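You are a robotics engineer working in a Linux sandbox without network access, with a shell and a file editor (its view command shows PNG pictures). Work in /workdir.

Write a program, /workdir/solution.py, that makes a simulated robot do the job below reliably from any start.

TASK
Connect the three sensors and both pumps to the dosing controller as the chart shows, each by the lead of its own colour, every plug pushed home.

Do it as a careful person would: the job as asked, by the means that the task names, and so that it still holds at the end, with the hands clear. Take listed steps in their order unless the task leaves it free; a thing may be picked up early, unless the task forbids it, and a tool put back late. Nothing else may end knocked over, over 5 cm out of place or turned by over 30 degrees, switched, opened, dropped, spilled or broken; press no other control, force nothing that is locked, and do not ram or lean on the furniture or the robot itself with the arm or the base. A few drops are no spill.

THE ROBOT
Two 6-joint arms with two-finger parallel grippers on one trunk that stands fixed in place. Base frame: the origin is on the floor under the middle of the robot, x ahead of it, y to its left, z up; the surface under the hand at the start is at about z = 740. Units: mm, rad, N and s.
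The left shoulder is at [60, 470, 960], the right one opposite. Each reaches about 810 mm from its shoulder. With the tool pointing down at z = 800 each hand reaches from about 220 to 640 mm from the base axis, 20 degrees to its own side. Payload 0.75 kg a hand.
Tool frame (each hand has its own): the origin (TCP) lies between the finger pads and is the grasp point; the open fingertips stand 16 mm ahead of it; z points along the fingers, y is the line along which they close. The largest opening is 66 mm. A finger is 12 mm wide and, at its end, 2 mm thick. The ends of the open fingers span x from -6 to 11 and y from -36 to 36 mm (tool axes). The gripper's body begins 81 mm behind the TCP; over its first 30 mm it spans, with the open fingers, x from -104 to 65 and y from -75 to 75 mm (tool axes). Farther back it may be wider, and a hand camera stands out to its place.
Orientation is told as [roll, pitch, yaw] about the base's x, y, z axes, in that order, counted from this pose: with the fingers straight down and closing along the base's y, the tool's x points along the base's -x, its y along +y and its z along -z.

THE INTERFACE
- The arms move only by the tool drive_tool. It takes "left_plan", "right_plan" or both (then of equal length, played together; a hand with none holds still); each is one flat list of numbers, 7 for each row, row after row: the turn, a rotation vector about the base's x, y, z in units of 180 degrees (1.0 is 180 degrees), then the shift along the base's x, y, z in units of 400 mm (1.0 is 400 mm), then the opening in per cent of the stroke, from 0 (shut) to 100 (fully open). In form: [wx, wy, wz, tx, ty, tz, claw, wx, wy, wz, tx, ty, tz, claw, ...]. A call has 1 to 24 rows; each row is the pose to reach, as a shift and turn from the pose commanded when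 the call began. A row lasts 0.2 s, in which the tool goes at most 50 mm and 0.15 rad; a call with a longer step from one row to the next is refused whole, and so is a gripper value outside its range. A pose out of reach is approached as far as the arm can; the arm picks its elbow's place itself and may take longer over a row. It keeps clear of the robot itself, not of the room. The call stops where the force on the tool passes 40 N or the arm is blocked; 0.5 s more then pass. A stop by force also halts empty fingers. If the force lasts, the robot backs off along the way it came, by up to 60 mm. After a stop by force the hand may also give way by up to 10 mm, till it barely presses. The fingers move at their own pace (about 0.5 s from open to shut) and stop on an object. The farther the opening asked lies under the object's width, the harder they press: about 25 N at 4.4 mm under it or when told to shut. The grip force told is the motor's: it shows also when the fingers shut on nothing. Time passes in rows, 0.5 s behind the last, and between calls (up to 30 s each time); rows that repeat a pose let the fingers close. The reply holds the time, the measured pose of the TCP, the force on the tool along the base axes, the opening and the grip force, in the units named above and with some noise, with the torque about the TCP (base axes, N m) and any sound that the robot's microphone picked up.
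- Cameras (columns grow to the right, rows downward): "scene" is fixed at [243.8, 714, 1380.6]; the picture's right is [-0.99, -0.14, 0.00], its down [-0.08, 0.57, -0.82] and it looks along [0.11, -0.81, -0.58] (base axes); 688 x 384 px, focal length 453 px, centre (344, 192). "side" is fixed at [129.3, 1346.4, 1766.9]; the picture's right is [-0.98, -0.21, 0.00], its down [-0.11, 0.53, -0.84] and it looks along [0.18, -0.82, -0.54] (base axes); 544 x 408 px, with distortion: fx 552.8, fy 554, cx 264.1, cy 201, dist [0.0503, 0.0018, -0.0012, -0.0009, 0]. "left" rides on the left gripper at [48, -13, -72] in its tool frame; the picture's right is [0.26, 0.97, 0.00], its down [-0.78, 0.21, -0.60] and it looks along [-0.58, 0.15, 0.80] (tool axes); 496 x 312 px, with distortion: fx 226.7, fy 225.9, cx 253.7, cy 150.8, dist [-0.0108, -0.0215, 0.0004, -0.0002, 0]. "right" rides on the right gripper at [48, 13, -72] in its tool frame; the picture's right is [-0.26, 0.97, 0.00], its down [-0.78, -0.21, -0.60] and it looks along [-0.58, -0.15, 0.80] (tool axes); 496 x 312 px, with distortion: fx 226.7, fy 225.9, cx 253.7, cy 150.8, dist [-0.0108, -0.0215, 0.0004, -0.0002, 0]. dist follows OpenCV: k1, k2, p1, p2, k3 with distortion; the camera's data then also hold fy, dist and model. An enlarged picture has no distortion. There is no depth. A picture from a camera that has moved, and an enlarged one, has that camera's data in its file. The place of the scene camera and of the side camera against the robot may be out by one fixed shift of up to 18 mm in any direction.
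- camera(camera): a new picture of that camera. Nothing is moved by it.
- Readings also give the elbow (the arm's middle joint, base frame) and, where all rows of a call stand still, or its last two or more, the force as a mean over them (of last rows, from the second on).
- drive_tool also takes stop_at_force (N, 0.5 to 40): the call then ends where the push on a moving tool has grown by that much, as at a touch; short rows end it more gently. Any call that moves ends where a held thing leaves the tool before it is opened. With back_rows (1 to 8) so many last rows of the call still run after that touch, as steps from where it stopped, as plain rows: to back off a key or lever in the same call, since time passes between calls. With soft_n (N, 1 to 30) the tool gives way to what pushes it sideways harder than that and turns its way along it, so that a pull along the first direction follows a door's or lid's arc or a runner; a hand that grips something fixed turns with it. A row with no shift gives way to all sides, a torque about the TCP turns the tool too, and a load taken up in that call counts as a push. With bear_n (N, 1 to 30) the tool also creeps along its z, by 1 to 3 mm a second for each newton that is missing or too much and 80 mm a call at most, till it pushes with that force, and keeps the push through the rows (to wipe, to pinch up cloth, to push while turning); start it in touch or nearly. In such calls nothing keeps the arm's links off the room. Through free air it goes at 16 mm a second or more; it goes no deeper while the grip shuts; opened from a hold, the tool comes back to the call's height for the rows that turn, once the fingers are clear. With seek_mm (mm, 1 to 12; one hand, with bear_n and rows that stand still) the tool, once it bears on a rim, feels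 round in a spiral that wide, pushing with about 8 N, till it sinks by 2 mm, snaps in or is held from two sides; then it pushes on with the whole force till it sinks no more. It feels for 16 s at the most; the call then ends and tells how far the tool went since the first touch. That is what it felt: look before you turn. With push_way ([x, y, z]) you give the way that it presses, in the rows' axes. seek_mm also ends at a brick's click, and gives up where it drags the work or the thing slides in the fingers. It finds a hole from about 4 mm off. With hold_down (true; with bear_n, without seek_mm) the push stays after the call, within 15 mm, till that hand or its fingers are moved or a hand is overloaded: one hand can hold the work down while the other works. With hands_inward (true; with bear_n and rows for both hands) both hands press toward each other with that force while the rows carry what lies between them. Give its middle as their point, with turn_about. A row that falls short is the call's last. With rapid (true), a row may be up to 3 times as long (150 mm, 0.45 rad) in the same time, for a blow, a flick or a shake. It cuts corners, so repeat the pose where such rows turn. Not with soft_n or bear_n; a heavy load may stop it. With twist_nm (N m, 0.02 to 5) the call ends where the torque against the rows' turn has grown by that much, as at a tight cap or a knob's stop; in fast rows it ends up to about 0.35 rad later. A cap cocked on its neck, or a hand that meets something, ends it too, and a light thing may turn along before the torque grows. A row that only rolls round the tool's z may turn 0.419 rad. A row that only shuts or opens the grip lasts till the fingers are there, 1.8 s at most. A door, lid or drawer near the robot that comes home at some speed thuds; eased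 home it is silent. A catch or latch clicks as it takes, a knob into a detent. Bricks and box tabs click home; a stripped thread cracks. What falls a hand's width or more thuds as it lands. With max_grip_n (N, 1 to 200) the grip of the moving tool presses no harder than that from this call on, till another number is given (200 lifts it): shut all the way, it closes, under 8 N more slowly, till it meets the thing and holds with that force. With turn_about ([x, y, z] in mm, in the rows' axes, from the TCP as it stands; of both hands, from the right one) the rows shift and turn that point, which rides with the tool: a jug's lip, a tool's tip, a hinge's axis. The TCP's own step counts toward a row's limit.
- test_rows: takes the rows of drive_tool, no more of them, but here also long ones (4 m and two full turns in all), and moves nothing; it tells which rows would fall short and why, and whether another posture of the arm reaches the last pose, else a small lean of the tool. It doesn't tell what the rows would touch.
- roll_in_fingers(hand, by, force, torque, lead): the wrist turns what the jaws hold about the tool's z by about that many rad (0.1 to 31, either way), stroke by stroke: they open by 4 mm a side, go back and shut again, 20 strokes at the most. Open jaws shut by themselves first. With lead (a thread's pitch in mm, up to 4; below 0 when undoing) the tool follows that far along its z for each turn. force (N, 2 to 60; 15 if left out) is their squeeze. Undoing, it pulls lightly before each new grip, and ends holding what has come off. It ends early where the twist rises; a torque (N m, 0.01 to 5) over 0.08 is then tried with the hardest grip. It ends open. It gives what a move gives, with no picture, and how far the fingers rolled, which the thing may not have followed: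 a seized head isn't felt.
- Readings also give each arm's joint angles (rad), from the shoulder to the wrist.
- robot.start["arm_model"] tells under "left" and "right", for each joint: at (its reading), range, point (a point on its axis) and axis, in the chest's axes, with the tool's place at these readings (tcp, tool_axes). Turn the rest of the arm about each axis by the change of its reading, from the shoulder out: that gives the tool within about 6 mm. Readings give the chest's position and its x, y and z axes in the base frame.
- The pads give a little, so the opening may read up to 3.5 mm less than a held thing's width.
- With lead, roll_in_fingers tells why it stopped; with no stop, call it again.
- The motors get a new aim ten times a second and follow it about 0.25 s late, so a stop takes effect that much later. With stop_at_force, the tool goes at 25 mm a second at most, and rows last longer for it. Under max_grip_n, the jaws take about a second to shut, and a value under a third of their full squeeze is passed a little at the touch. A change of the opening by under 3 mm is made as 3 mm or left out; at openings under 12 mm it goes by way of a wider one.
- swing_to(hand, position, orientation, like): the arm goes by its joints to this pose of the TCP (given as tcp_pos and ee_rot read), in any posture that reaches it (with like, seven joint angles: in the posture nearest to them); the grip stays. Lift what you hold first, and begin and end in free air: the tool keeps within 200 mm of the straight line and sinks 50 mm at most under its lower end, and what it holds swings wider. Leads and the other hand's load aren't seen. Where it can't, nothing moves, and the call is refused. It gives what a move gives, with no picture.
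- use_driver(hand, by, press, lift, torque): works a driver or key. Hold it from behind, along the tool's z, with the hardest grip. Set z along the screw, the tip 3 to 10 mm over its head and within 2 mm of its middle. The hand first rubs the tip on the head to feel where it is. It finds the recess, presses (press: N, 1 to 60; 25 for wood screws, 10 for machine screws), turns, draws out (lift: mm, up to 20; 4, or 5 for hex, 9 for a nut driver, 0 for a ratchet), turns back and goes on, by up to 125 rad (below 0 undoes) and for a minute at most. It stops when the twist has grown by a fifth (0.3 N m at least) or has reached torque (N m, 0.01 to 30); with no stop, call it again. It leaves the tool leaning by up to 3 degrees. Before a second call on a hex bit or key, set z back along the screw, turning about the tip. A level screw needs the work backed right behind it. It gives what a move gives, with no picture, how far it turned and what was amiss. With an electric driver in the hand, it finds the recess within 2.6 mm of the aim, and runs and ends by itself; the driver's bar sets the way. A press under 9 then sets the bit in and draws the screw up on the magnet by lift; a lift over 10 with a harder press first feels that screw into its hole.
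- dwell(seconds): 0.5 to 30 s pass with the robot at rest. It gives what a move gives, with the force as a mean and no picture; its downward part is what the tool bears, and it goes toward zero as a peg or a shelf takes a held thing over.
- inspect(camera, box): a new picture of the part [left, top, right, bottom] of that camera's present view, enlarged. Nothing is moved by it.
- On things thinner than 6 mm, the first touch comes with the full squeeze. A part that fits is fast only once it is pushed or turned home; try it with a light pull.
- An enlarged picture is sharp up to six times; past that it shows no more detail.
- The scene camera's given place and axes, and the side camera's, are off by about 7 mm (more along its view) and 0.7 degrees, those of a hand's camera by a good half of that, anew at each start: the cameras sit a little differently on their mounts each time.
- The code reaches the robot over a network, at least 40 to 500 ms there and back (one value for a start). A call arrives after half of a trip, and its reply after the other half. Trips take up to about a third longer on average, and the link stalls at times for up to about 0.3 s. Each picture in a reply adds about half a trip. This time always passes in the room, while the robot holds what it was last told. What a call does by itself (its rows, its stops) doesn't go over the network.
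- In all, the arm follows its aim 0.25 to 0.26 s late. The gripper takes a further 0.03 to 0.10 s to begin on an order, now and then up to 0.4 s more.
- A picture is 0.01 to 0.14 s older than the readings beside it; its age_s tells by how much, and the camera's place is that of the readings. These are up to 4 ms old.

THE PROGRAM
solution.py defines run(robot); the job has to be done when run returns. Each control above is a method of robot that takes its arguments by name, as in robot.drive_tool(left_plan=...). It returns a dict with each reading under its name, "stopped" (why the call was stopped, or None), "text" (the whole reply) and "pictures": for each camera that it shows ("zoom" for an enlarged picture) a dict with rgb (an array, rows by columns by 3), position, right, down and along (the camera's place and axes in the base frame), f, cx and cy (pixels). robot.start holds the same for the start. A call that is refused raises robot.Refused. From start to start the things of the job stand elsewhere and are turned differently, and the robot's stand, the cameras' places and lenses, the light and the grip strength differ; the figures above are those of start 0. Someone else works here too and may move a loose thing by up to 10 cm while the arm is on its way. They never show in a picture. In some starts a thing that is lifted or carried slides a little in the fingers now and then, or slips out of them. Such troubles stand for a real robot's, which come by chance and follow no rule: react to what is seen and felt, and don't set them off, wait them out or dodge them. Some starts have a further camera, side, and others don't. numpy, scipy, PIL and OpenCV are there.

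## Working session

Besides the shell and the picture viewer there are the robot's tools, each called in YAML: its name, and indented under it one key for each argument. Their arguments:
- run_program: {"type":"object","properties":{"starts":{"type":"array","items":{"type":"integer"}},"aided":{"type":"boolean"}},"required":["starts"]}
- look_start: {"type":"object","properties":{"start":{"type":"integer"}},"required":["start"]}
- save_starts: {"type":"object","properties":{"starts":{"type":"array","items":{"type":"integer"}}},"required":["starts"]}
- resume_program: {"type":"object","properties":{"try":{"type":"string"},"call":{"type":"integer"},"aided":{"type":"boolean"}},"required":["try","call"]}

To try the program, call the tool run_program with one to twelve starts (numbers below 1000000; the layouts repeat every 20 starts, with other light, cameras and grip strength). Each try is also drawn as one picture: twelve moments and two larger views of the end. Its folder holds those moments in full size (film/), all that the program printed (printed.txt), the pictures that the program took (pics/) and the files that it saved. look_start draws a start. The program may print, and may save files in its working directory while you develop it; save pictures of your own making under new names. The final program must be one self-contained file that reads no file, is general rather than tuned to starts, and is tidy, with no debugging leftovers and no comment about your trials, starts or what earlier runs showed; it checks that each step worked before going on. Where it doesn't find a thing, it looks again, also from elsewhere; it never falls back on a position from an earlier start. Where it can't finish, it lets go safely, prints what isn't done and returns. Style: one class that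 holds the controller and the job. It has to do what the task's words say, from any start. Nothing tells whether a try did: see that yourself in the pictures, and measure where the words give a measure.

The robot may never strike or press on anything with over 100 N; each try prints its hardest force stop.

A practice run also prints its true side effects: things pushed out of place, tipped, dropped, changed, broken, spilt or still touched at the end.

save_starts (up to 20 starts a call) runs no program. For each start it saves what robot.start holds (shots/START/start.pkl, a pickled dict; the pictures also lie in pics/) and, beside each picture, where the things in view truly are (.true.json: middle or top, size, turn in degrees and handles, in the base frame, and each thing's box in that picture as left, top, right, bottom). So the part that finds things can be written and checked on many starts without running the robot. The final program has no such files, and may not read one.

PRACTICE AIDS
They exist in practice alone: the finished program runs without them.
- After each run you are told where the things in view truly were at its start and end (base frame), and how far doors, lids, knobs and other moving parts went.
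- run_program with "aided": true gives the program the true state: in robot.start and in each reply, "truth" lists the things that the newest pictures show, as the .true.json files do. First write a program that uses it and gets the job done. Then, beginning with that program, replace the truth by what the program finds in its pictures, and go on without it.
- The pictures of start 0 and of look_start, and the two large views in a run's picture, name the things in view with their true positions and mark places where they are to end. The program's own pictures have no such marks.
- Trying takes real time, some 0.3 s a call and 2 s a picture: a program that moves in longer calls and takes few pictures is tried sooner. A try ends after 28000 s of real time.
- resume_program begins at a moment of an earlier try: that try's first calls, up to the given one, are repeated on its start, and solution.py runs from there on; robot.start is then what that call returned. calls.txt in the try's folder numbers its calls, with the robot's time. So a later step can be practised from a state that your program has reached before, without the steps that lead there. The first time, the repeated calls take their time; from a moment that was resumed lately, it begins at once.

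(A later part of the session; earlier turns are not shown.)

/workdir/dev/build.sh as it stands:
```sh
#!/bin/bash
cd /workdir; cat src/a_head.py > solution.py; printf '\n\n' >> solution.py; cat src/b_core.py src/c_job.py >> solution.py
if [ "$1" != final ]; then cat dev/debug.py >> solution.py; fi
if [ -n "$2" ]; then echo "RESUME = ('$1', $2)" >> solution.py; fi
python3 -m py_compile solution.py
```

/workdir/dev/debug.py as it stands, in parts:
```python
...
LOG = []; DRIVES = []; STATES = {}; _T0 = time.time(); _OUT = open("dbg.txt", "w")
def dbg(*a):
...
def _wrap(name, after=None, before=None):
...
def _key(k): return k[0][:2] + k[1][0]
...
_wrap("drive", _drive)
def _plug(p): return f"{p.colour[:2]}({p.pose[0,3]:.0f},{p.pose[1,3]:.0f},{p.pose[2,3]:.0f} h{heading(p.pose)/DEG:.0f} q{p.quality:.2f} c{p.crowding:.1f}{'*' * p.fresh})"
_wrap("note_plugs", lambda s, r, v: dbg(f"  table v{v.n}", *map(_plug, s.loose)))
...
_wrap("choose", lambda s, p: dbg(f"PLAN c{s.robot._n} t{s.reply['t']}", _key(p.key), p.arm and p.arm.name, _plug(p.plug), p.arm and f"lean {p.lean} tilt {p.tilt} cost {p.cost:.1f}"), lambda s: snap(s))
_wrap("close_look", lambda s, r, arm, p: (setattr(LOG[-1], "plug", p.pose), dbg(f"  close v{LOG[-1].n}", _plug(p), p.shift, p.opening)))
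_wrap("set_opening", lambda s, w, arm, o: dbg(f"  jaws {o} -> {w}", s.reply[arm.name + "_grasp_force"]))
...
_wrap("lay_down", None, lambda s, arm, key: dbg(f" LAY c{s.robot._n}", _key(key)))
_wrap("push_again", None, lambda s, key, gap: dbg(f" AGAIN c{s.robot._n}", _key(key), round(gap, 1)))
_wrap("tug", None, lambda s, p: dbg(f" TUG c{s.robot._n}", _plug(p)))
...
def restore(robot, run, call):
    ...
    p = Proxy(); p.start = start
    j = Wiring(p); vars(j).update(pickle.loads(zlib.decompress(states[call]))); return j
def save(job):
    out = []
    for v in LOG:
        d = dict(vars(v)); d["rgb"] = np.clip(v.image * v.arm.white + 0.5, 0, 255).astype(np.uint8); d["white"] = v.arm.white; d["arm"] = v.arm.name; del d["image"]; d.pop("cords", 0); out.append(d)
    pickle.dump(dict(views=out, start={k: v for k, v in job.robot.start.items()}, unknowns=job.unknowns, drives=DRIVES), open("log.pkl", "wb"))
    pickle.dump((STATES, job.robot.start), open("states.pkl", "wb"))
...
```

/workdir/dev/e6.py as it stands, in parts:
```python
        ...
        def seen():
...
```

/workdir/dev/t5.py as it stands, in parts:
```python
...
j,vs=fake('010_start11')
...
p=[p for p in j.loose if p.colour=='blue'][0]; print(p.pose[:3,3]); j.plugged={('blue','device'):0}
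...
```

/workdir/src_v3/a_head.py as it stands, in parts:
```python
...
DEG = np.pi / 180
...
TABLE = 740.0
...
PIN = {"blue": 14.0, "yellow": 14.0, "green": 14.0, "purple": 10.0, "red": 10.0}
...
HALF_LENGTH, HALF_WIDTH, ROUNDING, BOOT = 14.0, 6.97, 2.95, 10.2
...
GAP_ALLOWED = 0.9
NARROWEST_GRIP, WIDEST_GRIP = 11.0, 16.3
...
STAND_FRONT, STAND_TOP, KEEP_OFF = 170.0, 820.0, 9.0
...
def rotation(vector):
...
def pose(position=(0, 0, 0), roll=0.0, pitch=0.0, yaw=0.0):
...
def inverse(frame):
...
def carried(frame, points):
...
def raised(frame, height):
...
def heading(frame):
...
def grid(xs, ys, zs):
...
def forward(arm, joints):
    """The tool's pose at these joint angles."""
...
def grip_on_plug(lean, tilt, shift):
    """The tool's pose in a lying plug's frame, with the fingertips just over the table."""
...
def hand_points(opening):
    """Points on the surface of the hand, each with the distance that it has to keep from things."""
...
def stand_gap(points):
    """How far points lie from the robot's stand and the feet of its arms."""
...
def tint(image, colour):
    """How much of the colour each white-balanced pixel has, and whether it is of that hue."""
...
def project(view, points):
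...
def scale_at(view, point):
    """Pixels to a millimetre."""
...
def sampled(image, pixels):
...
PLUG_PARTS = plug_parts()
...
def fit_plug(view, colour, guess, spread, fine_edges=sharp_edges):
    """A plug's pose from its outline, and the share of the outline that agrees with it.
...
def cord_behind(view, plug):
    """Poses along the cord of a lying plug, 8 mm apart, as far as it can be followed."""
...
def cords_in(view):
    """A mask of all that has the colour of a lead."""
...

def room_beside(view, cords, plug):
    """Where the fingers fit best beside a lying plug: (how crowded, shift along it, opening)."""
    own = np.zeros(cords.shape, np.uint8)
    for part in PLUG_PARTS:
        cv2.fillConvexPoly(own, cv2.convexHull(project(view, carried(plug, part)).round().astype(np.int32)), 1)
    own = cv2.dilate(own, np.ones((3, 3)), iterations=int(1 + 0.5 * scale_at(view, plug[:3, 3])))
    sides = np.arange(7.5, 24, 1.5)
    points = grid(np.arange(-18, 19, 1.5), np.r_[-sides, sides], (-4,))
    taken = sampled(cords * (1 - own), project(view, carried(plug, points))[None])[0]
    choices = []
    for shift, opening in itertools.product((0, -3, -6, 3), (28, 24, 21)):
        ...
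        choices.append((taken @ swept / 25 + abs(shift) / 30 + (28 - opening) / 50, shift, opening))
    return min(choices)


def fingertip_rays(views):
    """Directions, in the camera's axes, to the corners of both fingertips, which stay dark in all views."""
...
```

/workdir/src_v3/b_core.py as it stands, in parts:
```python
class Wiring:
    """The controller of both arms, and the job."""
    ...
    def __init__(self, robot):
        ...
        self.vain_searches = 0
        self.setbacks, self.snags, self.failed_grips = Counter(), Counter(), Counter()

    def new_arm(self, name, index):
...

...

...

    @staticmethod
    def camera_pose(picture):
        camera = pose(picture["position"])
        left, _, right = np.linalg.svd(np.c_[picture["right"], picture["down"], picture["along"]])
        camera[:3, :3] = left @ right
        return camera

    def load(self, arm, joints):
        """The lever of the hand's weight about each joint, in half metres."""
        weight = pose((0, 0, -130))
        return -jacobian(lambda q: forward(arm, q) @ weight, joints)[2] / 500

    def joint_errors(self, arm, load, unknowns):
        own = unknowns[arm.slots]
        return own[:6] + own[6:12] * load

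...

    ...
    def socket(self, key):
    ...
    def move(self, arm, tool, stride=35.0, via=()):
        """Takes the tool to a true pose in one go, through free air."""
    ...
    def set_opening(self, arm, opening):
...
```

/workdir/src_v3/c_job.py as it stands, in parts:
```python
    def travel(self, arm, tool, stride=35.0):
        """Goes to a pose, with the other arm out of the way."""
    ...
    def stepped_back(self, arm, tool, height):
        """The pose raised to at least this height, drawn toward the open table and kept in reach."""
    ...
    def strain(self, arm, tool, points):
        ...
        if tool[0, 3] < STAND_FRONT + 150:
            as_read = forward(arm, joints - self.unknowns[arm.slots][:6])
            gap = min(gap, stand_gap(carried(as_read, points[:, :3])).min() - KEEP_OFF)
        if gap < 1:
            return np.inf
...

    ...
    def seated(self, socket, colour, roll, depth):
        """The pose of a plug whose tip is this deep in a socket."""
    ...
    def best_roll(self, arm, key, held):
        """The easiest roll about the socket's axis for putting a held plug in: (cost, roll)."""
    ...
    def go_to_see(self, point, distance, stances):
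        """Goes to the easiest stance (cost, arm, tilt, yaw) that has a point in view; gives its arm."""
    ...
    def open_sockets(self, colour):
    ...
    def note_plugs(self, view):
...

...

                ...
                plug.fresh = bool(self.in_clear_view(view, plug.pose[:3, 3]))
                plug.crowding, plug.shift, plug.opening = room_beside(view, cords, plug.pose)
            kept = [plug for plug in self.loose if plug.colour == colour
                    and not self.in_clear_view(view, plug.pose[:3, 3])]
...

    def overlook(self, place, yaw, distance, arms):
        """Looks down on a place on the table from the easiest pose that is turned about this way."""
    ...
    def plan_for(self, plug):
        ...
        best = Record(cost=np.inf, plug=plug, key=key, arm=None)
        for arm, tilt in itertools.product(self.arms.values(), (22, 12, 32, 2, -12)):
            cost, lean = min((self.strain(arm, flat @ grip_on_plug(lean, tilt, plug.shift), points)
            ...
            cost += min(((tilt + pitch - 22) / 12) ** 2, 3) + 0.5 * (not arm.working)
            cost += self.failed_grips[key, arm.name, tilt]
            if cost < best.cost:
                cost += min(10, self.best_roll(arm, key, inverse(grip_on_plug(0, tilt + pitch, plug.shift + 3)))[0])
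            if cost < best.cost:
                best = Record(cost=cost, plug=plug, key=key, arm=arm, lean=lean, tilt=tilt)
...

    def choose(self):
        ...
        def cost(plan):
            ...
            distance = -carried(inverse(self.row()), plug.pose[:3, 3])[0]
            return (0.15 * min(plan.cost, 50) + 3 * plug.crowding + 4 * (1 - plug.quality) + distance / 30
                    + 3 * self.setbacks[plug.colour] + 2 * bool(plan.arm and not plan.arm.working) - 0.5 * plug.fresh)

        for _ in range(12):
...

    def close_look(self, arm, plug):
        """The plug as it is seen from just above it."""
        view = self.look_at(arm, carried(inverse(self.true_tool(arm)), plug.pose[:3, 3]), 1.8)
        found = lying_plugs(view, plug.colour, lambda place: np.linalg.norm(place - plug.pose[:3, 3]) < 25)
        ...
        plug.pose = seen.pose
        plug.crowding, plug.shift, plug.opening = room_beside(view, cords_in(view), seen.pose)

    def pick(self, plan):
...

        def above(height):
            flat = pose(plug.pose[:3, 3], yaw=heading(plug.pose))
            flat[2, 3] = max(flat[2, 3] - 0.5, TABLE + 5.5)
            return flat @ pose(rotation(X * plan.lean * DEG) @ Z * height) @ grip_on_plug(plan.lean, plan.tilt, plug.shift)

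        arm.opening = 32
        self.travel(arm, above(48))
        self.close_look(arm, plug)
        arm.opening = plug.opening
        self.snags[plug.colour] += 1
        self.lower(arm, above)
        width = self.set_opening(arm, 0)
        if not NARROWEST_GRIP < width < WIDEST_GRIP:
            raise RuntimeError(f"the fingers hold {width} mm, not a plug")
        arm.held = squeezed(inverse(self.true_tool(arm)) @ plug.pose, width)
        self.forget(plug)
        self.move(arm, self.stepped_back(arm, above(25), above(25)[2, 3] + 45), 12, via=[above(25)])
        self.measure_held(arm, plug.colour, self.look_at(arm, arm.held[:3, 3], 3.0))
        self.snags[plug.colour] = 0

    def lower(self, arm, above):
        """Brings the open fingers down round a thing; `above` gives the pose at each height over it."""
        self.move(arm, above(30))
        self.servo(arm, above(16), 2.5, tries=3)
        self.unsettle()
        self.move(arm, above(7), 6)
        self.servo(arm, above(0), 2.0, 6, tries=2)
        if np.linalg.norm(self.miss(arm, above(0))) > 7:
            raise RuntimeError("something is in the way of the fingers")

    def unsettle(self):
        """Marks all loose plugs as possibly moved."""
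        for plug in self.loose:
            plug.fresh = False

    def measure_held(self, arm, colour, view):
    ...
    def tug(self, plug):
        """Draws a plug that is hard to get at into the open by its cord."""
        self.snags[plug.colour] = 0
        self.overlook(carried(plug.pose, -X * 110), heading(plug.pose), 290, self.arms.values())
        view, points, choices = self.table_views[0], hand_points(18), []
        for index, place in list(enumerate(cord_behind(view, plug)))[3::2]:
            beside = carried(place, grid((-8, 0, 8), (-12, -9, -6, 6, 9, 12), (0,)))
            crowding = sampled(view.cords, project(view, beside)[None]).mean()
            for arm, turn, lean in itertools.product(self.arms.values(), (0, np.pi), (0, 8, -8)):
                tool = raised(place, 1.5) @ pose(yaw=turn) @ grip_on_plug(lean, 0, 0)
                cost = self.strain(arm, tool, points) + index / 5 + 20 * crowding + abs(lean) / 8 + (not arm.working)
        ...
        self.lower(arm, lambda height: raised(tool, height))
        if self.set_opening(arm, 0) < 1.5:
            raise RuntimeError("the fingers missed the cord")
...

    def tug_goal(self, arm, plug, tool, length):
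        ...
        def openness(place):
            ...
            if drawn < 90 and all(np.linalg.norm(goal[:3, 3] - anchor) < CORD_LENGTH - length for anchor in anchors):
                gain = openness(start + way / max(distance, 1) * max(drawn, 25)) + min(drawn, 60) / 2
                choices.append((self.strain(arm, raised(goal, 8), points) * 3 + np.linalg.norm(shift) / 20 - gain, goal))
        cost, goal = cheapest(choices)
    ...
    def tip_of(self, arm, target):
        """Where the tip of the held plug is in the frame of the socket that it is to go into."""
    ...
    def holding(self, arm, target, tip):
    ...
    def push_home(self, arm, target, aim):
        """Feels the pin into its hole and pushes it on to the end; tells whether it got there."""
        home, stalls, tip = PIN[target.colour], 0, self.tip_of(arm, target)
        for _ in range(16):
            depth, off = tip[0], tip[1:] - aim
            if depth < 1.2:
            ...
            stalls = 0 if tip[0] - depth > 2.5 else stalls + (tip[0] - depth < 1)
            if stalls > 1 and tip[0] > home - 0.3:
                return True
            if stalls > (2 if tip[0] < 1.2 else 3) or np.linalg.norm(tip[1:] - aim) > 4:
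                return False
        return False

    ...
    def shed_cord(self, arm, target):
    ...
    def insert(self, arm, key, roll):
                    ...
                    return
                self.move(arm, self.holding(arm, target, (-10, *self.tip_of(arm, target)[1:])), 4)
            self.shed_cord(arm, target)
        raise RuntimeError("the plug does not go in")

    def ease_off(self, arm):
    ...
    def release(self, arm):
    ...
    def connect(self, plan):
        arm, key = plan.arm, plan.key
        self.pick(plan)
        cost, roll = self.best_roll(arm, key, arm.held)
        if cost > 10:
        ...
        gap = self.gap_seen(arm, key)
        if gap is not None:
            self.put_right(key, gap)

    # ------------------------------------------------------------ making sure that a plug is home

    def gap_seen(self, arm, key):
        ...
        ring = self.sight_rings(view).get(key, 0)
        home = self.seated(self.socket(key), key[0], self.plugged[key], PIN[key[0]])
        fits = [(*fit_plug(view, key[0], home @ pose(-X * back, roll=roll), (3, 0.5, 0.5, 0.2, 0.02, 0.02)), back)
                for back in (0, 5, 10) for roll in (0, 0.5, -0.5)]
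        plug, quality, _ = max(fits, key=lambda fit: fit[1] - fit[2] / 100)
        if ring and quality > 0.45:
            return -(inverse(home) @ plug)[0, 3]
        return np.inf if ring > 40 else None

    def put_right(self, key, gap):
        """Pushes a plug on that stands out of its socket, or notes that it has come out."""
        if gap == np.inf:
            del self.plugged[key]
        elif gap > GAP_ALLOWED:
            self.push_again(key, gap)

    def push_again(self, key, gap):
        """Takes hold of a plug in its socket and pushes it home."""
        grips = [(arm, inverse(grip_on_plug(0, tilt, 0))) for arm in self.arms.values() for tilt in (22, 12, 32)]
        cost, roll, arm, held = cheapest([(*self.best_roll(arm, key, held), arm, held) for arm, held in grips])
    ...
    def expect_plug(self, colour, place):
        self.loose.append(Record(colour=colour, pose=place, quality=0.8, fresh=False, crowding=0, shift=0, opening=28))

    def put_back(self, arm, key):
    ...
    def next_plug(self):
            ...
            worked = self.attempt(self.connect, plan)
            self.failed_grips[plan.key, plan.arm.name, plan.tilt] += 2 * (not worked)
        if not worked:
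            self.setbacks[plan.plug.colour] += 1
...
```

```bash
cd /workdir; python3 - <<'E'
def sub(f, pairs):
    s=open(f).read()
    for a,b in pairs:
        assert s.count(a)==1,(s.count(a),a)
        s=s.replace(a,b)
    open(f,'w').write(s)
sub('src/a_head.py',[
('''def room_beside(view, cords, plug):
    """Where the fingers fit best beside a lying plug: (how crowded, shift along it, opening)."""
    own = np.zeros(cords.shape, np.uint8)
    for part in PLUG_PARTS:
        cv2.fillConvexPoly(own, cv2.convexHull(project(view, carried(plug, part)).round().astype(np.int32)), 1)
    own = cv2.dilate(own, np.ones((3, 3)), iterations=int(1 + 0.5 * scale_at(view, plug[:3, 3])))
    sides = np.arange(7.5, 24, 1.5)
    points = grid(np.arange(-18, 19, 1.5), np.r_[-sides, sides], (-4,))
    taken = sampled(cords * (1 - own), project(view, carried(plug, points))[None])[0]
''','''def note_room(view, cords, plug):
    """Notes whether another lead covers a lying plug, and where the fingers fit best beside it."""
    def pixels(points):
        return project(view, carried(plug.pose, points))

    top = sampled(view.image, pixels(grid(range(-12, 12), (-2, 0, 2), (HALF_WIDTH,)))[None])
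    plug.covered = tint(top, plug.colour)[1].mean() < 0.88
    own = np.zeros(cords.shape, np.uint8)
    for part in PLUG_PARTS:
        cv2.fillConvexPoly(own, cv2.convexHull(pixels(part).round().astype(np.int32)), 1)
    own = cv2.dilate(own, np.ones((3, 3)), iterations=int(1 + 0.5 * scale_at(view, plug.pose[:3, 3])))
    sides = np.arange(7.5, 24, 1.5)
    points = grid(np.arange(-18, 19, 1.5), np.r_[-sides, sides], (-4,))
    taken = sampled(cords * (1 - own), pixels(points)[None])[0]
'''),
('''    return min(choices)


def fingertip_rays''','''    plug.crowding, plug.shift, plug.opening = min(choices)


def fingertip_rays'''),
])
sub('src/b_core.py',[
('''        self.setbacks, self.snags, self.failed_grips = Counter(), Counter(), Counter()
''','''        self.setbacks, self.snags, self.tugs = Counter(), Counter(), Counter()
        self.failed_grips = []
'''),
])
sub('src/c_job.py',[
('''            as_read = forward(arm, joints - self.unknowns[arm.slots][:6])
            gap = min(gap, stand_gap(carried(as_read, points[:, :3])).min() - KEEP_OFF)
''','''            as_sent = raised(forward(arm, joints - self.unknowns[arm.slots][:6]), -7)
            gap = min(gap, stand_gap(carried(as_sent, points[:, :3])).min() - KEEP_OFF)
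'''),
('''                plug.crowding, plug.shift, plug.opening = room_beside(view, cords, plug.pose)
''','''                note_room(view, cords, plug)
'''),
('''(22, 12, 32, 2, -12)):''','''(22, 17, 27, 12, 32, 2, -12)):'''),
('''            cost += self.failed_grips[key, arm.name, tilt]
            if cost < best.cost:
                cost += min(10, self.best_roll(arm, key, inverse(grip_on_plug(0, tilt + pitch, plug.shift + 3)))[0])
''','''            cost += 2 * sum(self.failed_grips.count((key, arm.name, tilt + near)) for near in (-5, 0, 5))
            if cost < best.cost:
                held = inverse(grip_on_plug(0, tilt + pitch - 3, plug.shift + 3))
                cost += min(10, self.best_roll(arm, key, held)[0])
'''),
('''            return (0.15 * min(plan.cost, 50) + 3 * plug.crowding + 4 * (1 - plug.quality) + distance / 30
                    + 3 * self.setbacks[plug.colour] + 2 * bool(plan.arm and not plan.arm.working) - 0.5 * plug.fresh)
''','''            return (0.15 * min(plan.cost, 50) + 3 * plug.crowding + 5 * plug.covered + 4 * (1 - plug.quality)
                    + distance / 30 + 3 * self.setbacks[plug.colour] - 0.5 * plug.fresh
                    + 2 * bool(plan.arm and not plan.arm.working))
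'''),
('''    def close_look(self, arm, plug):
        """The plug as it is seen from just above it."""
        view = self.look_at''','''    @staticmethod
    def above(plan, height):
        """The pose of the planned grip, drawn back along the fingers' lean to this height."""
        flat = pose(plan.plug.pose[:3, 3], yaw=heading(plan.plug.pose))
        flat[2, 3] = max(flat[2, 3] - 0.5, TABLE + 5.5)
        lift = pose(rotation(X * plan.lean * DEG) @ Z * height)
        return flat @ lift @ grip_on_plug(plan.lean, plan.tilt, plan.plug.shift)

    def close_look(self, plan):
        """Goes to just above a plug and looks at it again from there."""
        arm, plug = plan.arm, plan.plug
        arm.opening = 32
        self.travel(arm, self.above(plan, 48))
        view = self.look_at'''),
('''        plug.crowding, plug.shift, plug.opening = room_beside(view, cords_in(view), seen.pose)
''','''        note_room(view, cords_in(view), plug)
'''),
('''
        def above(height):
            flat = pose(plug.pose[:3, 3], yaw=heading(plug.pose))
            flat[2, 3] = max(flat[2, 3] - 0.5, TABLE + 5.5)
            return flat @ pose(rotation(X * plan.lean * DEG) @ Z * height) @ grip_on_plug(plan.lean, plan.tilt, plug.shift)

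        arm.opening = 32
        self.travel(arm, above(48))
        self.close_look(arm, plug)
        arm.opening = plug.opening
        self.snags[plug.colour] += 1
        self.lower(arm, above)
''','''        arm.opening = plug.opening
        self.snags[plug.colour] += 1
        self.lower(arm, lambda height: self.above(plan, height))
'''),
('''        self.move(arm, self.stepped_back(arm, above(25), above(25)[2, 3] + 45), 12, via=[above(25)])
''','''        clear = self.above(plan, 25)
        self.move(arm, self.stepped_back(arm, clear, clear[2, 3] + 45), 12, via=[clear])
'''),
('''        """Draws a plug that is hard to get at into the open by its cord."""
        self.snags[plug.colour] = 0
        self.overlook(carried(plug.pose, -X * 110), heading(plug.pose), 290, self.arms.values())
        view, points, choices = self.table_views[0], hand_points(18), []
        for index, place in list(enumerate(cord_behind(view, plug)))[3::2]:
''','''        """Draws a plug that is covered or hard to get at into the open by its cord."""
        self.snags[plug.colour] = 0
        self.tugs[plug.colour, len(self.open_sockets(plug.colour))] += 1
        self.overlook(carried(plug.pose, -X * 100), heading(plug.pose), 270, self.arms.values())
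        view, points, choices = self.table_views[0], hand_points(18), []
        for index, place in list(enumerate(cord_behind(view, plug)))[1::2]:
'''),
('''raised(place, 1.5) @''','''raised(place, 2) @'''),
('''self.set_opening(arm, 0) < 1.5''','''self.set_opening(arm, 0) < 0.5'''),
('''                gain = openness(start + way / max(distance, 1) * max(drawn, 25)) + min(drawn, 60) / 2
''','''                end = pose(start + way / max(distance, 1) * max(drawn, 25), yaw=np.arctan2(-way[1], -way[0]))
                gain = openness(end[:3, 3]) + min(drawn, 70) / 2 - 100 * self.clutter(end)
'''),
('''        """Feels the pin into its hole and pushes it on to the end; tells whether it got there."""
        home, stalls, tip = PIN[target.colour], 0, self.tip_of(arm, target)
        for _ in range(16):
''','''        """Feels the pin into its hole and pushes it on, ever harder; tells whether it clicked home."""
        home, stalls, tip = PIN[target.colour], 0, self.tip_of(arm, target)
        for _ in range(18):
'''),
('''            if stalls > 1 and tip[0] > home - 0.3:
                return True
            if stalls > (2 if tip[0] < 1.2 else 3) or np.linalg.norm(tip[1:] - aim) > 4:
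                return False
''','''            patience = 5 if 1.2 < tip[0] < home + 0.5 and not self.reply["stopped"] else 2
            if stalls > patience or np.linalg.norm(tip[1:] - aim) > 4:
                break
'''),
('''                self.move(arm, self.holding(arm, target, (-10, *self.tip_of(arm, target)[1:])), 4)
            self.shed_cord(arm, target)
        raise RuntimeError("the plug does not go in")
''','''                self.draw_out(arm, target)
            self.shed_cord(arm, target)
        raise RuntimeError("the plug does not go in")

    def draw_out(self, arm, target):
        self.move(arm, self.holding(arm, target, (-10, *self.tip_of(arm, target)[1:])), 4)
'''),
('''        arm, key = plan.arm, plan.key
        self.pick(plan)
''','''        """Takes a plug to its socket, unless it has to be freed or gripped anew first."""
        arm, key, plug = plan.arm, plan.key, plan.plug
        self.close_look(plan)
        if plug.covered and self.tugs[plug.colour, len(self.open_sockets(plug.colour))] < 2:
            self.tug(plug)
            return
        self.pick(plan)
'''),
('''        if gap is not None:
            self.put_right(key, gap)

    # ---''','''        if gap is not None and gap > GAP_ALLOWED:
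            self.check(key)

    # ---'''),
('''        home = self.seated(self.socket(key), key[0], self.plugged[key], PIN[key[0]])
        fits = [(*fit_plug(view, key[0], home @ pose(-X * back, roll=roll), (3, 0.5, 0.5, 0.2, 0.02, 0.02)), back)
                for back in (0, 5, 10) for roll in (0, 0.5, -0.5)]
        plug, quality, _ = max(fits, key=lambda fit: fit[1] - fit[2] / 100)
        if ring and quality > 0.45:
            return -(inverse(home) @ plug)[0, 3]
        return np.inf if ring > 40 else None

    def put_right(self, key, gap):
        """Pushes a plug on that stands out of its socket, or notes that it has come out."""
        if gap == np.inf:
            del self.plugged[key]
        elif gap > GAP_ALLOWED:
            self.push_again(key, gap)

    def push_again(self, key, gap):
        """Takes hold of a plug in its socket and pushes it home."""
''','''        socket, fits = self.socket(key), []
        for yaw in (0, 0.17, -0.17):
            home = self.seated(socket @ pose(X * 5, yaw=yaw), key[0], self.plugged[key], PIN[key[0]] - 5)
            for back, roll in itertools.product((0, 5, 10), (0, 0.5, -0.5)):
                guess = home @ pose(-X * back, roll=roll)
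                plug, quality = fit_plug(view, key[0], guess, (3, 0.5, 0.5, 0.2, 0.02, 0.02))
                fits.append((quality - back / 100 - abs(yaw) / 2, -carried(inverse(socket) @ plug, X * HALF_LENGTH)[0]))
            if max(fits)[0] > 0.6:
                break
        quality, gap = max(fits)
        if ring and quality > 0.42:
            return gap
        return np.inf if ring > 40 else None

    def gap_of(self, key):
        """Looks at a plug, from other sides if need be; one that stays unclear counts as a little out."""
        for turn in (0, 40, -40):
            arm = self.go_to_see(self.socket(key)[:3, 3], 165,
                                 [(abs(aside) / 20 + abs(tilt - 22) / 10, arm, tilt, turn + aside)
                                  for arm in self.arms.values() for tilt in (22, 32, 12) for aside in (0, 20, -20)])
            gap = self.gap_seen(arm, key) if arm else None
            if gap is not None:
                return gap
        return 2 * GAP_ALLOWED

    def put_right(self, key, gap, anew):
        """Takes hold of a plug in its socket and pushes it on, or draws it out and puts it in anew."""
'''),
('''        width = self.set_opening(arm, 0)
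        if width < NARROWEST_GRIP:
            del self.plugged[key]
        elif width < WIDEST_GRIP:
            arm.held, self.plugged[key] = held, roll
            target = Record(socket=self.socket(key), colour=key[0], roll=roll)
            target.socket = target.socket @ pose(self.tip_of(arm, target) - X * depth)
            self.push_home(arm, target, np.zeros(2))
            self.ease_off(arm)
        self.release(arm)

    def check(self, key):
        """Looks at a plug, from other sides if need be, and puts it right; tells whether it was home."""
        for turn in (0, 40, -40):
            arm = self.go_to_see(self.socket(key)[:3, 3], 165,
                                 [(abs(aside) / 20 + abs(tilt - 22) / 10, arm, tilt, turn + aside)
                                  for arm in self.arms.values() for tilt in (22, 32, 12) for aside in (0, 20, -20)])
            gap = self.gap_seen(arm, key) if arm else None
            if gap is not None:
                self.put_right(key, gap)
                return gap <= GAP_ALLOWED
        self.push_again(key, 2.0)
        return key in self.plugged
''','''        if self.set_opening(arm, 0) < NARROWEST_GRIP:
            del self.plugged[key]
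            raise RuntimeError("the plug is not in its socket")
        arm.held, self.plugged[key] = held, roll
        target = Record(socket=self.socket(key), colour=key[0], roll=roll)
        target.socket = target.socket @ pose(self.tip_of(arm, target) - X * depth)
        if anew:
            self.draw_out(arm, target)
            del self.plugged[key]
            self.shed_cord(arm, target)
            self.insert(arm, key, roll)
        else:
            self.push_home(arm, target, np.zeros(2))
            self.ease_off(arm)
        self.release(arm)

    def check(self, key):
        """Makes sure that a plug is home, by a push or by plugging it anew; tells whether it was so."""
        for anew in (False, True):
            gap = self.gap_of(key)
            if gap <= GAP_ALLOWED:
                return not anew
            if gap == np.inf:
                del self.plugged[key]
                break
            self.put_right(key, gap, anew)
        return False
'''),
('''        self.loose.append(Record(colour=colour, pose=place, quality=0.8, fresh=False, crowding=0, shift=0, opening=28))
''','''        self.loose.append(Record(colour=colour, pose=place, quality=0.8, fresh=False, covered=False,
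                                 crowding=0, shift=0, opening=28))
'''),
('''            self.failed_grips[plan.key, plan.arm.name, plan.tilt] += 2 * (not worked)
''','''            self.failed_grips += [(plan.key, plan.arm.name, plan.tilt)] * (not worked)
'''),
])
sub('dev/debug.py',[
('''c{p.crowding:.1f}{'*' * p.fresh})"''','''c{p.crowding:.1f}{'C' * bool(getattr(p, 'covered', 0))}{'*' * p.fresh})"'''),
('''lambda s, r, arm, p: (setattr(LOG[-1], "plug", p.pose), dbg(f"  close v{LOG[-1].n}", _plug(p), p.shift, p.opening)))''','''lambda s, r, p: (setattr(LOG[-1], "plug", p.plug.pose), dbg(f"  close v{LOG[-1].n}", _plug(p.plug), p.plug.shift, p.plug.opening)))'''),
('''_wrap("push_again", None, lambda s, key, gap: dbg(f" AGAIN c{s.robot._n}", _key(key), round(gap, 1)))''','''_wrap("put_right", None, lambda s, key, gap, anew: dbg(f" AGAIN c{s.robot._n}", _key(key), round(gap, 1), "ANEW" * anew))'''),
('''    j = Wiring(p); vars(j).update(pickle.loads(zlib.decompress(states[call]))); return j''','''    j = Wiring(p); vars(j).update(pickle.loads(zlib.decompress(states[call])))
    if not isinstance(j.failed_grips, list): j.failed_grips = []
    for q in j.loose:
        if not hasattr(q, "covered"): q.covered = False; q.fresh = False
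    for v in j.table_views: v.cords = v.cords.astype(np.float32)
    return j'''),
])
E
dev/build.sh 015_start17 229; python3 - <<'E'
import pickle
for r in ('015_start17','015_start7','015_start15'):
    print(r,sorted(pickle.load(open(f'/workdir/runs/{r}/states.pkl','rb'))[0]))
E
cat dev/t5.py; sed -n 1,60p dev/fake.py
```

```text
015_start17 [33, 42, 60, 76, 89, 131, 142, 162, 174, 194, 205, 226, 240, 272, 278, 289, 307, 320, 353, 367, 385, 397, 417]
015_start7 [33, 43, 60, 74, 93, 107, 126, 138, 160, 171, 190, 203, 226, 239, 258, 269, 288, 301, 320, 333, 352, 365, 376, 395]
015_start15 [31, 42, 61, 73, 94, 108, 125, 136, 154, 166, 185, 196, 213, 226, 233, 244, 265, 277, 294, 306, 324, 335, 358]
exec(open('/workdir/dev/fake.py').read())
j,vs=fake('010_start11')
t=time.time()
for x in (185,195,200,205,215,230,247,300,440,455,465):
    out=[]
    for y,h in ((-118,-90),(130,-110),(130,-70),(0,90)):
        p=Record(colour='blue',pose=pose((x,y,746.5),yaw=h*DEG),quality=1,fresh=True,crowding=0,shift=0,opening=28)
        b=j.plan_for(p); out.append(b.arm and (b.arm.name[0],b.lean,b.tilt,round(float(b.cost),1)))
    print(x,out)
print(time.time()-t)
v=[v for v in vs if v.kind=='overlook'][0]; j.note_plugs(v)
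j.overlook=lambda *a:None
p=[p for p in j.loose if p.colour=='blue'][0]; print(p.pose[:3,3]); j.plugged={('blue','device'):0}
old=j.tug_goal
def tg(arm,plug,tool,length):
    g=old(arm,plug,tool,length); print(arm.name,tool[:3,3],g[:3,3],length); return g
j.tug_goal=tg
t=time.time(); j.tug(p); print(time.time()-t, j.robot._n)
j.plugged={k:0 for k in SOCKETS}
t=time.time(); print(j.check_all(), time.time()-t, j.robot._n)
exec(open('/workdir/dev/lib.py').read())
import time
class Fake:
    class Refused(Exception): pass
    def __init__(s,start):
        s.start=start; s._n=0; s.r={k:v for k,v in start.items() if k!='pictures'}; s.r['text']=''; s.r['stopped']=None
        s.P={n:pose(start[n+'_tcp_pos'],*start[n+'_ee_rot'])@FINGERS_DOWN for n in SIDE}
        s.M={n:inverse(s.P[n])@Wiring.camera_pose(start['pictures'][n]) for n in SIDE}
    def drive_tool(s,**k):
        s._n+=1
        for n in SIDE:
            if n+'_plan' in k:
                rows=np.array(k[n+'_plan']).reshape(-1,7); assert len(rows)<=24
                row=rows[-1]; s.P[n]=nudged(s.P[n],np.r_[row[3:6]*400,row[:3]*np.pi]); R=(s.P[n]@FINGERS_DOWN)[:3,:3]
                s.r[n+'_tcp_pos']=list(s.P[n][:3,3]); s.r[n+'_ee_rot']=[np.arctan2(R[2,1],R[2,2]),-np.arcsin(R[2,0]),np.arctan2(R[1,0],R[0,0])]
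                s.r[n+'_grip_width']=max(12.9,row[6]*.66)
        return dict(s.r)
    def inspect(s,camera,box):
        s._n+=1; C=s.P[camera]@s.M[camera]; p=s.start['pictures'][camera]; z=496/(box[2]-box[0])
        return dict(pictures=dict(zoom=dict(rgb=np.full((312,496,3),128,np.uint8),position=C[:3,3],right=C[:3,0],down=C[:3,1],along=C[:3,2],f=p['f']*z,cx=(p['cx']-box[0])*z,cy=(p['cy']-box[1])*z)))
def fake(run):
    j0,vs=load(run); j=Wiring(Fake(j0.robot.start)); j.unknowns=j0.unknowns; j.row_found=True
    for v in vs: v.arm=j.arms[v.arm.name]
    return j,vs
```

```bash
cd /workdir; python3 dev/t5.py 2>&1 | tail -22; dev/build.sh 015_start17 226; grep -n -E '^ *22[5-7]' runs/015_start17/calls.txt | cut -c1-150
```

```text
215 [('l', -16, 22, 4.7), ('l', -16, 22, 2.5), ('l', -24, 17, 5.2), ('l', 16, 17, 6.0)]
230 [('l', -16, 22, 4.1), ('l', -8, 22, 1.2), ('l', -16, 17, 3.7), ('l', 16, 17, 5.8)]
247 [('l', -8, 27, 1.8), ('l', 0, 27, 1.0), ('l', -16, 17, 3.0), ('l', 8, 17, 4.0)]
300 [('l', 0, 27, 1.6), ('l', 0, 22, 0.8), ('l', -8, 22, 1.7), ('l', -8, 17, 3.9)]
440 [('l', 32, 27, 9.9), ('l', 24, -12, 17.0), ('l', 24, 17, 5.8), ('r', -24, 17, 14.9)]
455 [('r', 32, -12, 21.5), ('l', 32, -12, 20.2), ('l', 32, 17, 8.6), ('r', -32, 12, 17.9)]
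465 [None, None, ('l', 32, 22, 10.6), None]
2.7567875385284424
[243.11 -95.96 745.91]
right [248.11 -56.04 756.38] [338.11 -26.04 756.38] 40
0.20002269744873047 10
check: the plug can't be made out between the fingers
check: the plug can't be made out between the fingers
check: the plug can't be made out between the fingers
check: the plug can't be made out between the fingers
check: the plug can't be made out between the fingers
check: the plug can't be made out between the fingers
check: the plug can't be made out between the fingers
check: the plug can't be made out between the fingers
check: the plug can't be made out between the fingers
check: the plug can't be made out between the fingers
[('red', 'device'), ('purple', 'device'), ('red', 'controller'), ('purple', 'controller'), ('green', 'controller'), ('yellow', 'controller'), ('blue', 'controller'), ('green', 'device'), ('yellow', 'device'), ('blue', 'device')] 26.719449520111084 467
225:225 319.4 s inspect
226:226 323.1 s drive_tool
227:227 326.8 s drive_tool
```

resume_program:
  try: "015_start17"
  call: 226

```text
start 17: the program ran to its end; ended at 1599 s after 1132 calls; force stops 51, the hardest at 71 N; side effects: dc blue lead is still touched; picture: runs/016_start17/film.png
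truly, at the start (base frame, mm): blue lead middle [236.0, 158.0, 743.0]; blue plug middle [204.0, 23.0, 747.0], turned -122.0 degrees; blue plug middle [244.0, 19.0, 747.0], turned -93.0 degrees; yellow lead middle [401.0, 144.0, 744.0]; yellow plug middle [295.0, 49.0, 747.0], turned 99.0 degrees; yellow plug middle [329.0, 29.0, 747.0], turned -166.0 degrees; green lead middle [423.0, 183.0, 744.0]; green plug middle [400.0, 44.0, 747.0], turned -87.0 degrees; green plug middle [442.0, 45.0, 747.0], turned 123.0 degrees; purple lead middle [359.0, -301.0, 743.0]; purple plug middle [296.0, -179.0, 747.0], turned -14.0 degrees; purple plug middle [334.0, -166.0, 747.0], turned -5.0 degrees; red lead middle [460.0, -173.0, 780.0]; red plug middle [393.0, -74.0, 747.0], turned 17.0 degrees; red plug middle [426.0, -52.0, 747.0], turned 63.0 degrees
truly, at the end (base frame, mm): blue lead middle [231.0, 173.0, 743.0]; blue plug middle [183.0, 45.0, 747.0], turned 102.0 degrees; blue plug middle [196.0, 39.0, 747.0], turned -13.0 degrees; yellow lead middle [391.0, 168.0, 758.0]; yellow plug middle [467.0, 55.0, 785.0], turned -89.0 degrees; yellow plug middle [468.0, 262.0, 785.0], turned 25.0 degrees; green lead middle [350.0, 130.0, 765.0]; green plug middle [468.0, 10.0, 785.0], turned 90.0 degrees; green plug middle [468.0, 199.0, 785.0], turned 144.0 degrees; purple lead middle [335.0, -145.0, 764.0]; purple plug middle [466.0, -50.0, 785.0], turned 89.0 degrees; purple plug middle [436.0, -168.0, 747.0], turned 180.0 degrees; red lead middle [376.0, -214.0, 766.0]; red plug middle [465.0, -101.0, 785.0], turned -44.0 degrees; red plug middle [466.0, -305.0, 785.0], turned -91.0 degrees; lead chart middle [770.0, -143.0, 873.0], turned -80.0 degrees
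: the force on the tool passed its limit at 41 N (the readings are from after the stop); the commanded pose is now the measured one
check: the arm was stopped: stopped in row 4 (left hand): the force on the tool passed its limit at 40 N (the readings are from after the stop); the commanded pose is now the measured one
release: the arm was stopped: stopped in row 6 (left hand): the force on the tool passed its limit at 40 N (the readings are from after the stop); the commanded pose is now the measured one
check: the arm was stopped: stopped in row 4 (left hand): the force on the tool passed its limit at 40 N (the readings are from after the stop); the commanded pose is now the measured one
release: the arm was stopped: stopped in row 18 (left hand): the force on the tool passed its limit at 40 N (the readings are from after the stop); the commanded pose is now the measured one
check: the arm was stopped: stopped in row 3 (left hand): the arm was blocked; the commanded pose is now the measured one
check: the arm was stopped: stopped in row 8 (left hand): the force on the tool passed its limit at 44 N (the readings are from after the stop); the commanded pose is now the measured one
check: the arm was stopped: stopped in row 9 (left hand): the force on the tool passed its limit at 40 N (the readings are from after the stop); the commanded pose is now the measured one
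check: the arm was stopped: stopped in row 3 (left hand): the force on the tool passed its limit at 40 N (the readings are from after the stop); the commanded pose is now the measured one
check: the arm was stopped: stopped in row 4 (left hand): the force on the tool passed its limit at 40 N (the readings are from after the stop); the commanded pose is now the measured one
park: the arm was stopped: stopped in row 3 (left hand): the force on the tool passed its limit at 49 N (the readings are from after the stop); the commanded pose is now the measured one
not done: the blue lead is not home in the pH sensor
not done: the yellow lead is not home in the REDOX sensor
not done: the green lead is not home in the TEMP sensor
not done: the blue lead is not home in the controller
not done: the yellow lead is not home in the controller
not done: the green lead is not home in the controller
not done: the purple lead is not home in the controller
not done: the red lead is not home in the controller
not done: the purple lead is not home in the ENZYME pump
not done: the red lead is not home in the ACID pump
```

```bash
cd /workdir; python3 dev/sum.py 016 | sed 's/move: the arm was stopped: stopped in row//g; s/the force on the tool passed its limi[^]]*//g' | cut -c1-420 | head -50; awk '/PLAN/{n++} n<=3' runs/016_start17/dbg.txt | cut -c1-210 | head -70
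```

```text
===== 016_start17

c4 red r (286,-150 h5 c0.3) l0 t17 $1.3 w18.0 [XX c13 t343.4 pick: the fingers hold 18.0 mm, not a plug]
c23 bld l (248,21 h-95 c0.0) l-8 t22 $1.8 [XX c26 t370.8 close_look: the plug is no longer where it was]
c34 red r (287,-146 h12 c0.0) l0 t17 $3.1 w18.4 [XX c41 t394.8 pick: the fingers hold 18.4 mm, not a plug]
c57 bld l (249,21 h-95 c0.0) l-8 t32 $2.6 [XX c63 t426.2 close_look: the plug is no longer where it was]
c76 pud r (343,-166 h104 c0.0C) l0 t22 $0.8 [TUG c78 pu(342,-165,746 h103 q0.53 c0.6C*)] [tug right [ 352.9 -204.   755. ] to [ 262.9 -264.   755. ] length 40]
c91 pud r (239,-223 h118 c0.4) l0 t22 $0.3 [! c97 t472.0 ['stopped in row 3 (right hand): ] [XX c97 t472.0  3 (right hand): ]
c101 pud r (261,-217 h108 c0.2) l0 t32 $1.3 P6+ gap=-0.6
c130 puc r (233,-223 h117 c0.0) l0 t22 $1.4 P8+ gap=-0.3
c162 red r (290,-136 h32 c0.9) l0 t27 $2.6 [TUG c162 re(290,-136,748 h32 q1.00 c0.9*)] [tug right [ 262.3 -174.7  755. ] to [262.3   5.3 755. ] length 56] [! c174 t587.0 ['heard: pop']]
c213 red r (311,26 h-5 c0.4) l0 t27 $1.3 P5+ gap=-0.6
c297 bld l (240,23 h-102 c0.0) l-8 t22 $3.6 [XX c301 t732.4 close_look: the plug is no longer where it was] [! c303 t735.9 ['stopped in row 3 (left hand): the arm was blocked; the commanded pose is now the measured o] [XX c303 t735.9  3 (left hand): the arm was blocked; the commanded pos] [!40N] [XX c331 t773.9  2 (left hand): ] [!40N] [XX c332 t775.2  2 (left hand): ] [!40N] [XX c333 t776.8  2 (left hand): ] [!40N] 
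c531 bld l (240,23 h-102 c0.0) l-8 t32 $4.3 [XX c548 t973.3 pick: something is in the way of the fingers]
c583 bld l (240,23 h-102 c0.0) l-8 t22 $5.6 [XX c587 t1021.4 close_look: the plug is no longer where it was]
c629 bld l (240,23 h-102 c0.0) l-8 t32 $6.4 [XX c634 t1090.4 close_look: the plug is no longer where it was] [! c656 t1126.7 ['the left wrist leant on something, up to 45 N', 'hardest press of base, trunk or arm so fa] [XX c656 t1126.7  16 (left hand): the arm was blocked (hand on somethi] [! c657 t1128.7 ['the left wrist leant on something, up to 9 N', 'hardest press of base, trunk or arm so far] [! c659 t1130.3 ['h
CHECK c700 t1171.6 [! c701 t1173.7 ['hardest press of base, trunk or arm so far: 41 N']] [! c702 t1174.6 ['hardest press of base, trunk or arm so far: 41 N']] yed=None [! c704 t1176.0 ['hardest press of base, trunk or arm so far: 41 N']] [! c705 t1176.8 ['hardest press of base, trunk or arm so far: 41 N']] [! c706 t1177.7 ['hardest press of base, trunk or arm so far: 41 N']] yed=None [! c708 t1178.8 ['hardest press o
CHECK c749 t1224.4 [! c750 t1226.0 ['hardest press of base, trunk or arm so far: 41 N']] red=-0.5 [! c752 t1228.6 ['hardest press of base, trunk or arm so far: 41 N']] rec=0.5 [! c754 t1229.8 ['hardest press of base, trunk or arm so far: 41 N']] puc=-0.0 [! c756 t1231.0 ['hardest press of base, trunk or arm so far: 41 N']] grc=-0.0 [! c758 t1234.8 ['hardest press of base, trunk or arm so far: 41 N']] [! c759 t1235.7 
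CHECK c861 t1322.0 [! c862 t1322.9 ['hardest press of base, trunk or arm so far: 41 N']] [! c863 t1323.7 ['hardest press of base, trunk or arm so far: 41 N']] yed=None [! c865 t1325.2 ['hardest press of base, trunk or arm so far: 41 N']] [! c866 t1326.0 ['hardest press of base, trunk or arm so far: 41 N']] yed=None [! c868 t1327.4 ['hardest press of base, trunk or arm so far: 41 N']] [! c869 t1328.3 ['hardest press o
CHECK c985 t1437.0 [! c986 t1438.3 ['hardest press of base, trunk or arm so far: 41 N']] red=None [! c988 t1440.5 ['hardest press of base, trunk or arm so far: 41 N']] [! c989 t1442.0 ['hardest press of base, trunk or arm so far: 41 N']] red=None [! c991 t1447.6 ['hardest press of base, trunk or arm so far: 41 N']] [! c992 t1448.6 ['hardest press of base, trunk or arm so far: 41 N']] red=None [AGAIN c993 red 1.8] [!4
CHECK c1064 t1526.2 [!40N] [XX c1065 t1528.0  4 (left hand): the force on the tool passed its lim] [! c1066 t1529.2 ['hardest press of base, trunk or arm so far: 41 N']] [!40N] [XX c1067 t1530.9  6 (left hand): the force on the tool passed its lim] [! c1068 t1532.3 ['hardest press of base, trunk or arm so far: 41 N']] grd=None [! c1070 t1533.9 ['hardest press of base, trunk or arm so far: 41 N']] [! c1071 t1534.8 ['h
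END plugged 7 setbacks {'red': 2.5, 'blue': 6, 'purple': 1} calls 1133 t 1598.6 wall 2408 cpu 91
    move left c2 t326.8 to [ 250.  380. 1000.] err [-209.3  324.9  168.2] [ 11.9  21.8 -28.1] F [0.4, -7.5, -9.6] 
    move right c3 t330.5 to [ 345.5 -165.2  882.6] err [ -6.8  -1.  -11.5] [-3.  -0.4  0.1] F [-6.5, -7.8, 0.7] 
  table v0 bl(210,24,747 h-96 q0.99 c0.0) bl(249,21,746 h-95 q0.73 c0.0) pu(343,-167,746 h104 q0.66 c0.2C*) pu(298,-186,745 h102 q0.58 c0.5C*) re(286,-150,746 h5 q0.61 c0.3*)
PLAN c4 t330.5 red right re(286,-150,746 h5 q0.61 c0.3*) lean 0 tilt 17 cost 1.3
    move right c5 t334.6 to [ 283.3 -150.   805.7] err [ 0.6 -0.9  1.3] [0.7 0.7 0.6] F [1.4, 2.6, 5.5] 
  close v1 re(288,-147,749 h8 q0.61 c0.0*) 0 28
    move right c7 t336.1 to [ 284.8 -147.3  790.2] err [-0.4 -0.8 -0.4] [ 0.3 -0.   0.4] F [-0.6, 1.5, 3.3] 
    move right c8 t337.1 to [ 284.8 -147.3  776.2] err [-1.1 -2.8 -1.3] [-0.5 -0.1  0.1] F [-2.3, -5.2, 5.1] 
    move right c9 t338.3 to [ 284.8 -147.3  776.2] err [-2.5  0.1 -0.9] [ 0.2  0.6 -0.7] F [-2.7, -2.8, 0.6] 
    move right c10 t339.3 to [ 284.8 -147.3  776.2] err [ 0.4 -0.9 -0.1] [-0.2  0.2 -0. ] F [-3.9, -7.7, 1.0] 
    move right c11 t340.7 to [ 284.8 -147.3  767.2] err [0.8 1.3 1.3] [0.4 0.  0.1] F [1.6, 0.3, 4.5] 
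    move right c12 t342.0 to [ 284.8 -147.3  760.2] err [-0.6  1.3 -0.1] [-0.1 -0.2  0.6] F [0.3, -0.1, 5.5] 
  jaws 0 -> 18.0 32.9
XX c13 t343.4 pick: the fingers hold 18.0 mm, not a plug
  jaws 30 -> 30.1 0.0
    move right c15 t346.9 to [ 279.4 -147.6  812.4] err [-0.9  1.1  1.4] [ 0.2  0.2 -0.4] F [-1.3, -1.9, -8.0] via
    move right c16 t350.1 to [ 250. -380. 1000.] err [-1.4  1.8  7.6] [ 1.3  1.  -0.3] F [0.4, 0.7, -7.1] 
    move left c17 t351.8 to [245.3  23.6 882.8] err [-331.6  698.6  237.4] [19.9  8.6 51.8] F [2.1, 1.3, 6.3] 
  table v2 bl(210,24,747 h-96 q0.99 c0.0) pu(343,-167,746 h104 q0.66 c0.2C) pu(298,-186,745 h102 q0.58 c0.5C) re(288,-147,749 h8 q0.61 c0.0)
    move left c19 t356.1 to [205.9  26.  884.4] err [151.9 832.9  59.9] [-32.   14.7   8.6] F [-15.1, -20.4, -4.3] 
  table v3 pu(343,-167,746 h104 q0.66 c0.2C) pu(298,-186,745 h102 q0.58 c0.5C) re(288,-147,749 h8 q0.61 c0.0)
    move left c21 t360.3 to [ 250.  380. 1000.] err [-87.8 289.6 167.7] [ 11.8  49.8 -10.1] F [8.9, 6.2, 5.2] 
    move right c22 t362.7 to [ 286.5 -142.3  884.6] err [-2.6  1.4 -8. ] [-0.6 -0.8  0.1] F [-7.5, -10.1, -1.0] 
  table v4 bl(248,21,746 h-95 q0.96 c0.0*) pu(299,-188,745 h97 q0.78 c1.1C*) pu(344,-167,746 h105 q0.63 c0.3C) re(287,-146,749 h15 q0.78 c0.0*)
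PLAN c23 t362.7 bld left bl(248,21,746 h-95 q0.96 c0.0*) lean -8 tilt 22 cost 1.8
    move right c24 t366.1 to [ 250. -380. 1000.] err [ 1.  -0.6  9.4] [ 0.8 -0.3  0.1] F [7.5, 6.0, 2.4] 
    move left c25 t370.8 to [257.4  23.8 806.4] err [ 13.4 609.6 344. ] [ 19.9 -32.6  62.2] F [6.0, 5.2, 8.4] 
XX c26 t370.8 close_look: the plug is no longer where it was
    move left c28 t376.0 to [245.1  23.7 882.7] err [-81.7 558.4 172.5] [-52.2  45.3  94.6] F [-0.8, 1.6, 4.8] 
  table v6
    move left c32 t379.2 to [ 250.  380. 1000.] err [-82.9 200.4  50.4] [-56.8   8.7   3.4] F [-4.4, -9.3, -2.9] 
    move right c33 t383.2 to [315.  -58.2 944.5] err [ -2.    2.1 -12.6] [-2.   1.  -0.4] F [-7.3, -15.4, -3.4] 
  table v7 bl(249,22,746 h-96 q0.99 c0.0) bl(210,30,747 h-96 q0.58 c0.0) re(287,-146,748 h12 q0.79 c0.0*)
PLAN c34 t383.2 red right re(287,-146,748 h12 q0.79 c0.0*) lean 0 tilt 17 cost 3.1
    move right c35 t388.5 to [ 284.2 -146.8  807.6] err [-9.9 -5.1  2.1] [ 1.2 -0.3  2.3] F [4.2, 11.0, -4.8] 
  close v8 re(288,-144,749 h13 q0.79 c0.0*) 0 28
    move right c37 t389.9 to [ 284.8 -145.1  790.2] err [0.7 1.  2.5] [ 0.5 -0.3 -0.1] F [-4.4, -7.8, 2.3] 
    move right c38 t390.9 to [ 284.8 -145.1  776.2] err [0.8 1.  1.9] [ 0.5 -0.   0. ] F [-2.0, -0.6, 4.9] 
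    move right c39 t392.1 to [ 284.8 -145.1  767.2] err [ 1.8 -0.9  0.2] [-0.1 -0.2 -0.2] F [-0.8, -2.0, 4.6] 
    move right c40 t393.4 to [ 284.8 -145.1  760.2] err [-0.2  0.2 -0.3] [ 0.2 -0.1 -0.3] F [-0.3, -0.7, 4.3] 
  jaws 0 -> 18.4 33.3
XX c41 t394.8 pick: the fingers hold 18.4 mm, not a plug
  jaws 30 -> 30.3 0.0
    move right c43 t398.7 to [ 279.9 -146.9  813.4] err [-0.9 -1.2 -2.7] [-0.6  0.6 -0.2] F [-1.2, -0.4, -7.4] via
    move right c44 t401.6 to [ 250. -380. 1000.] err [-1.8  1.4  5.3] [ 1.   1.7 -0.4] F [0.1, 1.5, -6.6] 
    move left c45 t404.1 to [244.9  23.4 882.7] err [-242.8  534.5   54.7] [-26.1  59.6  24.9] F [5.9, 8.4, -2.9] 
  table v9 bl(210,30,747 h-96 q0.58 c0.0) re(288,-144,749 h13 q0.79 c0.0)
    move left c48 t407.9 to [205.9  32.  883.5] err [-164.9  567.1  -12.7] [-13.6  37.2   6.8] F [1.0, 3.0, 5.2] via
  table v10 re(288,-144,749 h13 q0.79 c0.0)
    move left c53 t411.8 to [ 250.  380. 1000.] err [-209.4  217.6 -129.8] [-25.9  28.9 -65. ] F [1.6, -2.2, 4.5] via
    move right c54 t414.2 to [ 285.9 -140.   884.6] err [-2.7  1.6 -6. ] [-0.2 -0.7  0.5] F [-7.6, -9.5, 0.1] 
  table v11 bl(249,21,746 h-95 q0.97 c0.0*) pu(299,-188,745 h98 q0.77 c1.0C*) pu(344,-167,747 h105 q0.59 c0.4C) re(287,-145,749 h15 q0.73 c0.0*)
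    move right c56 t418.8 to [ 339.5 -168.9  882.2] err [-1.1  0.1  0.3] [-0.5  1.6 -0.4] F [-6.8, -8.9, 0.5] 
  table v12 bl(249,21,746 h-95 q0.97 c0.0*) pu(298,-187,744 h99 q0.75 c0.7C*) re(287,-145,749 h15 q0.73 c0.0*)
```

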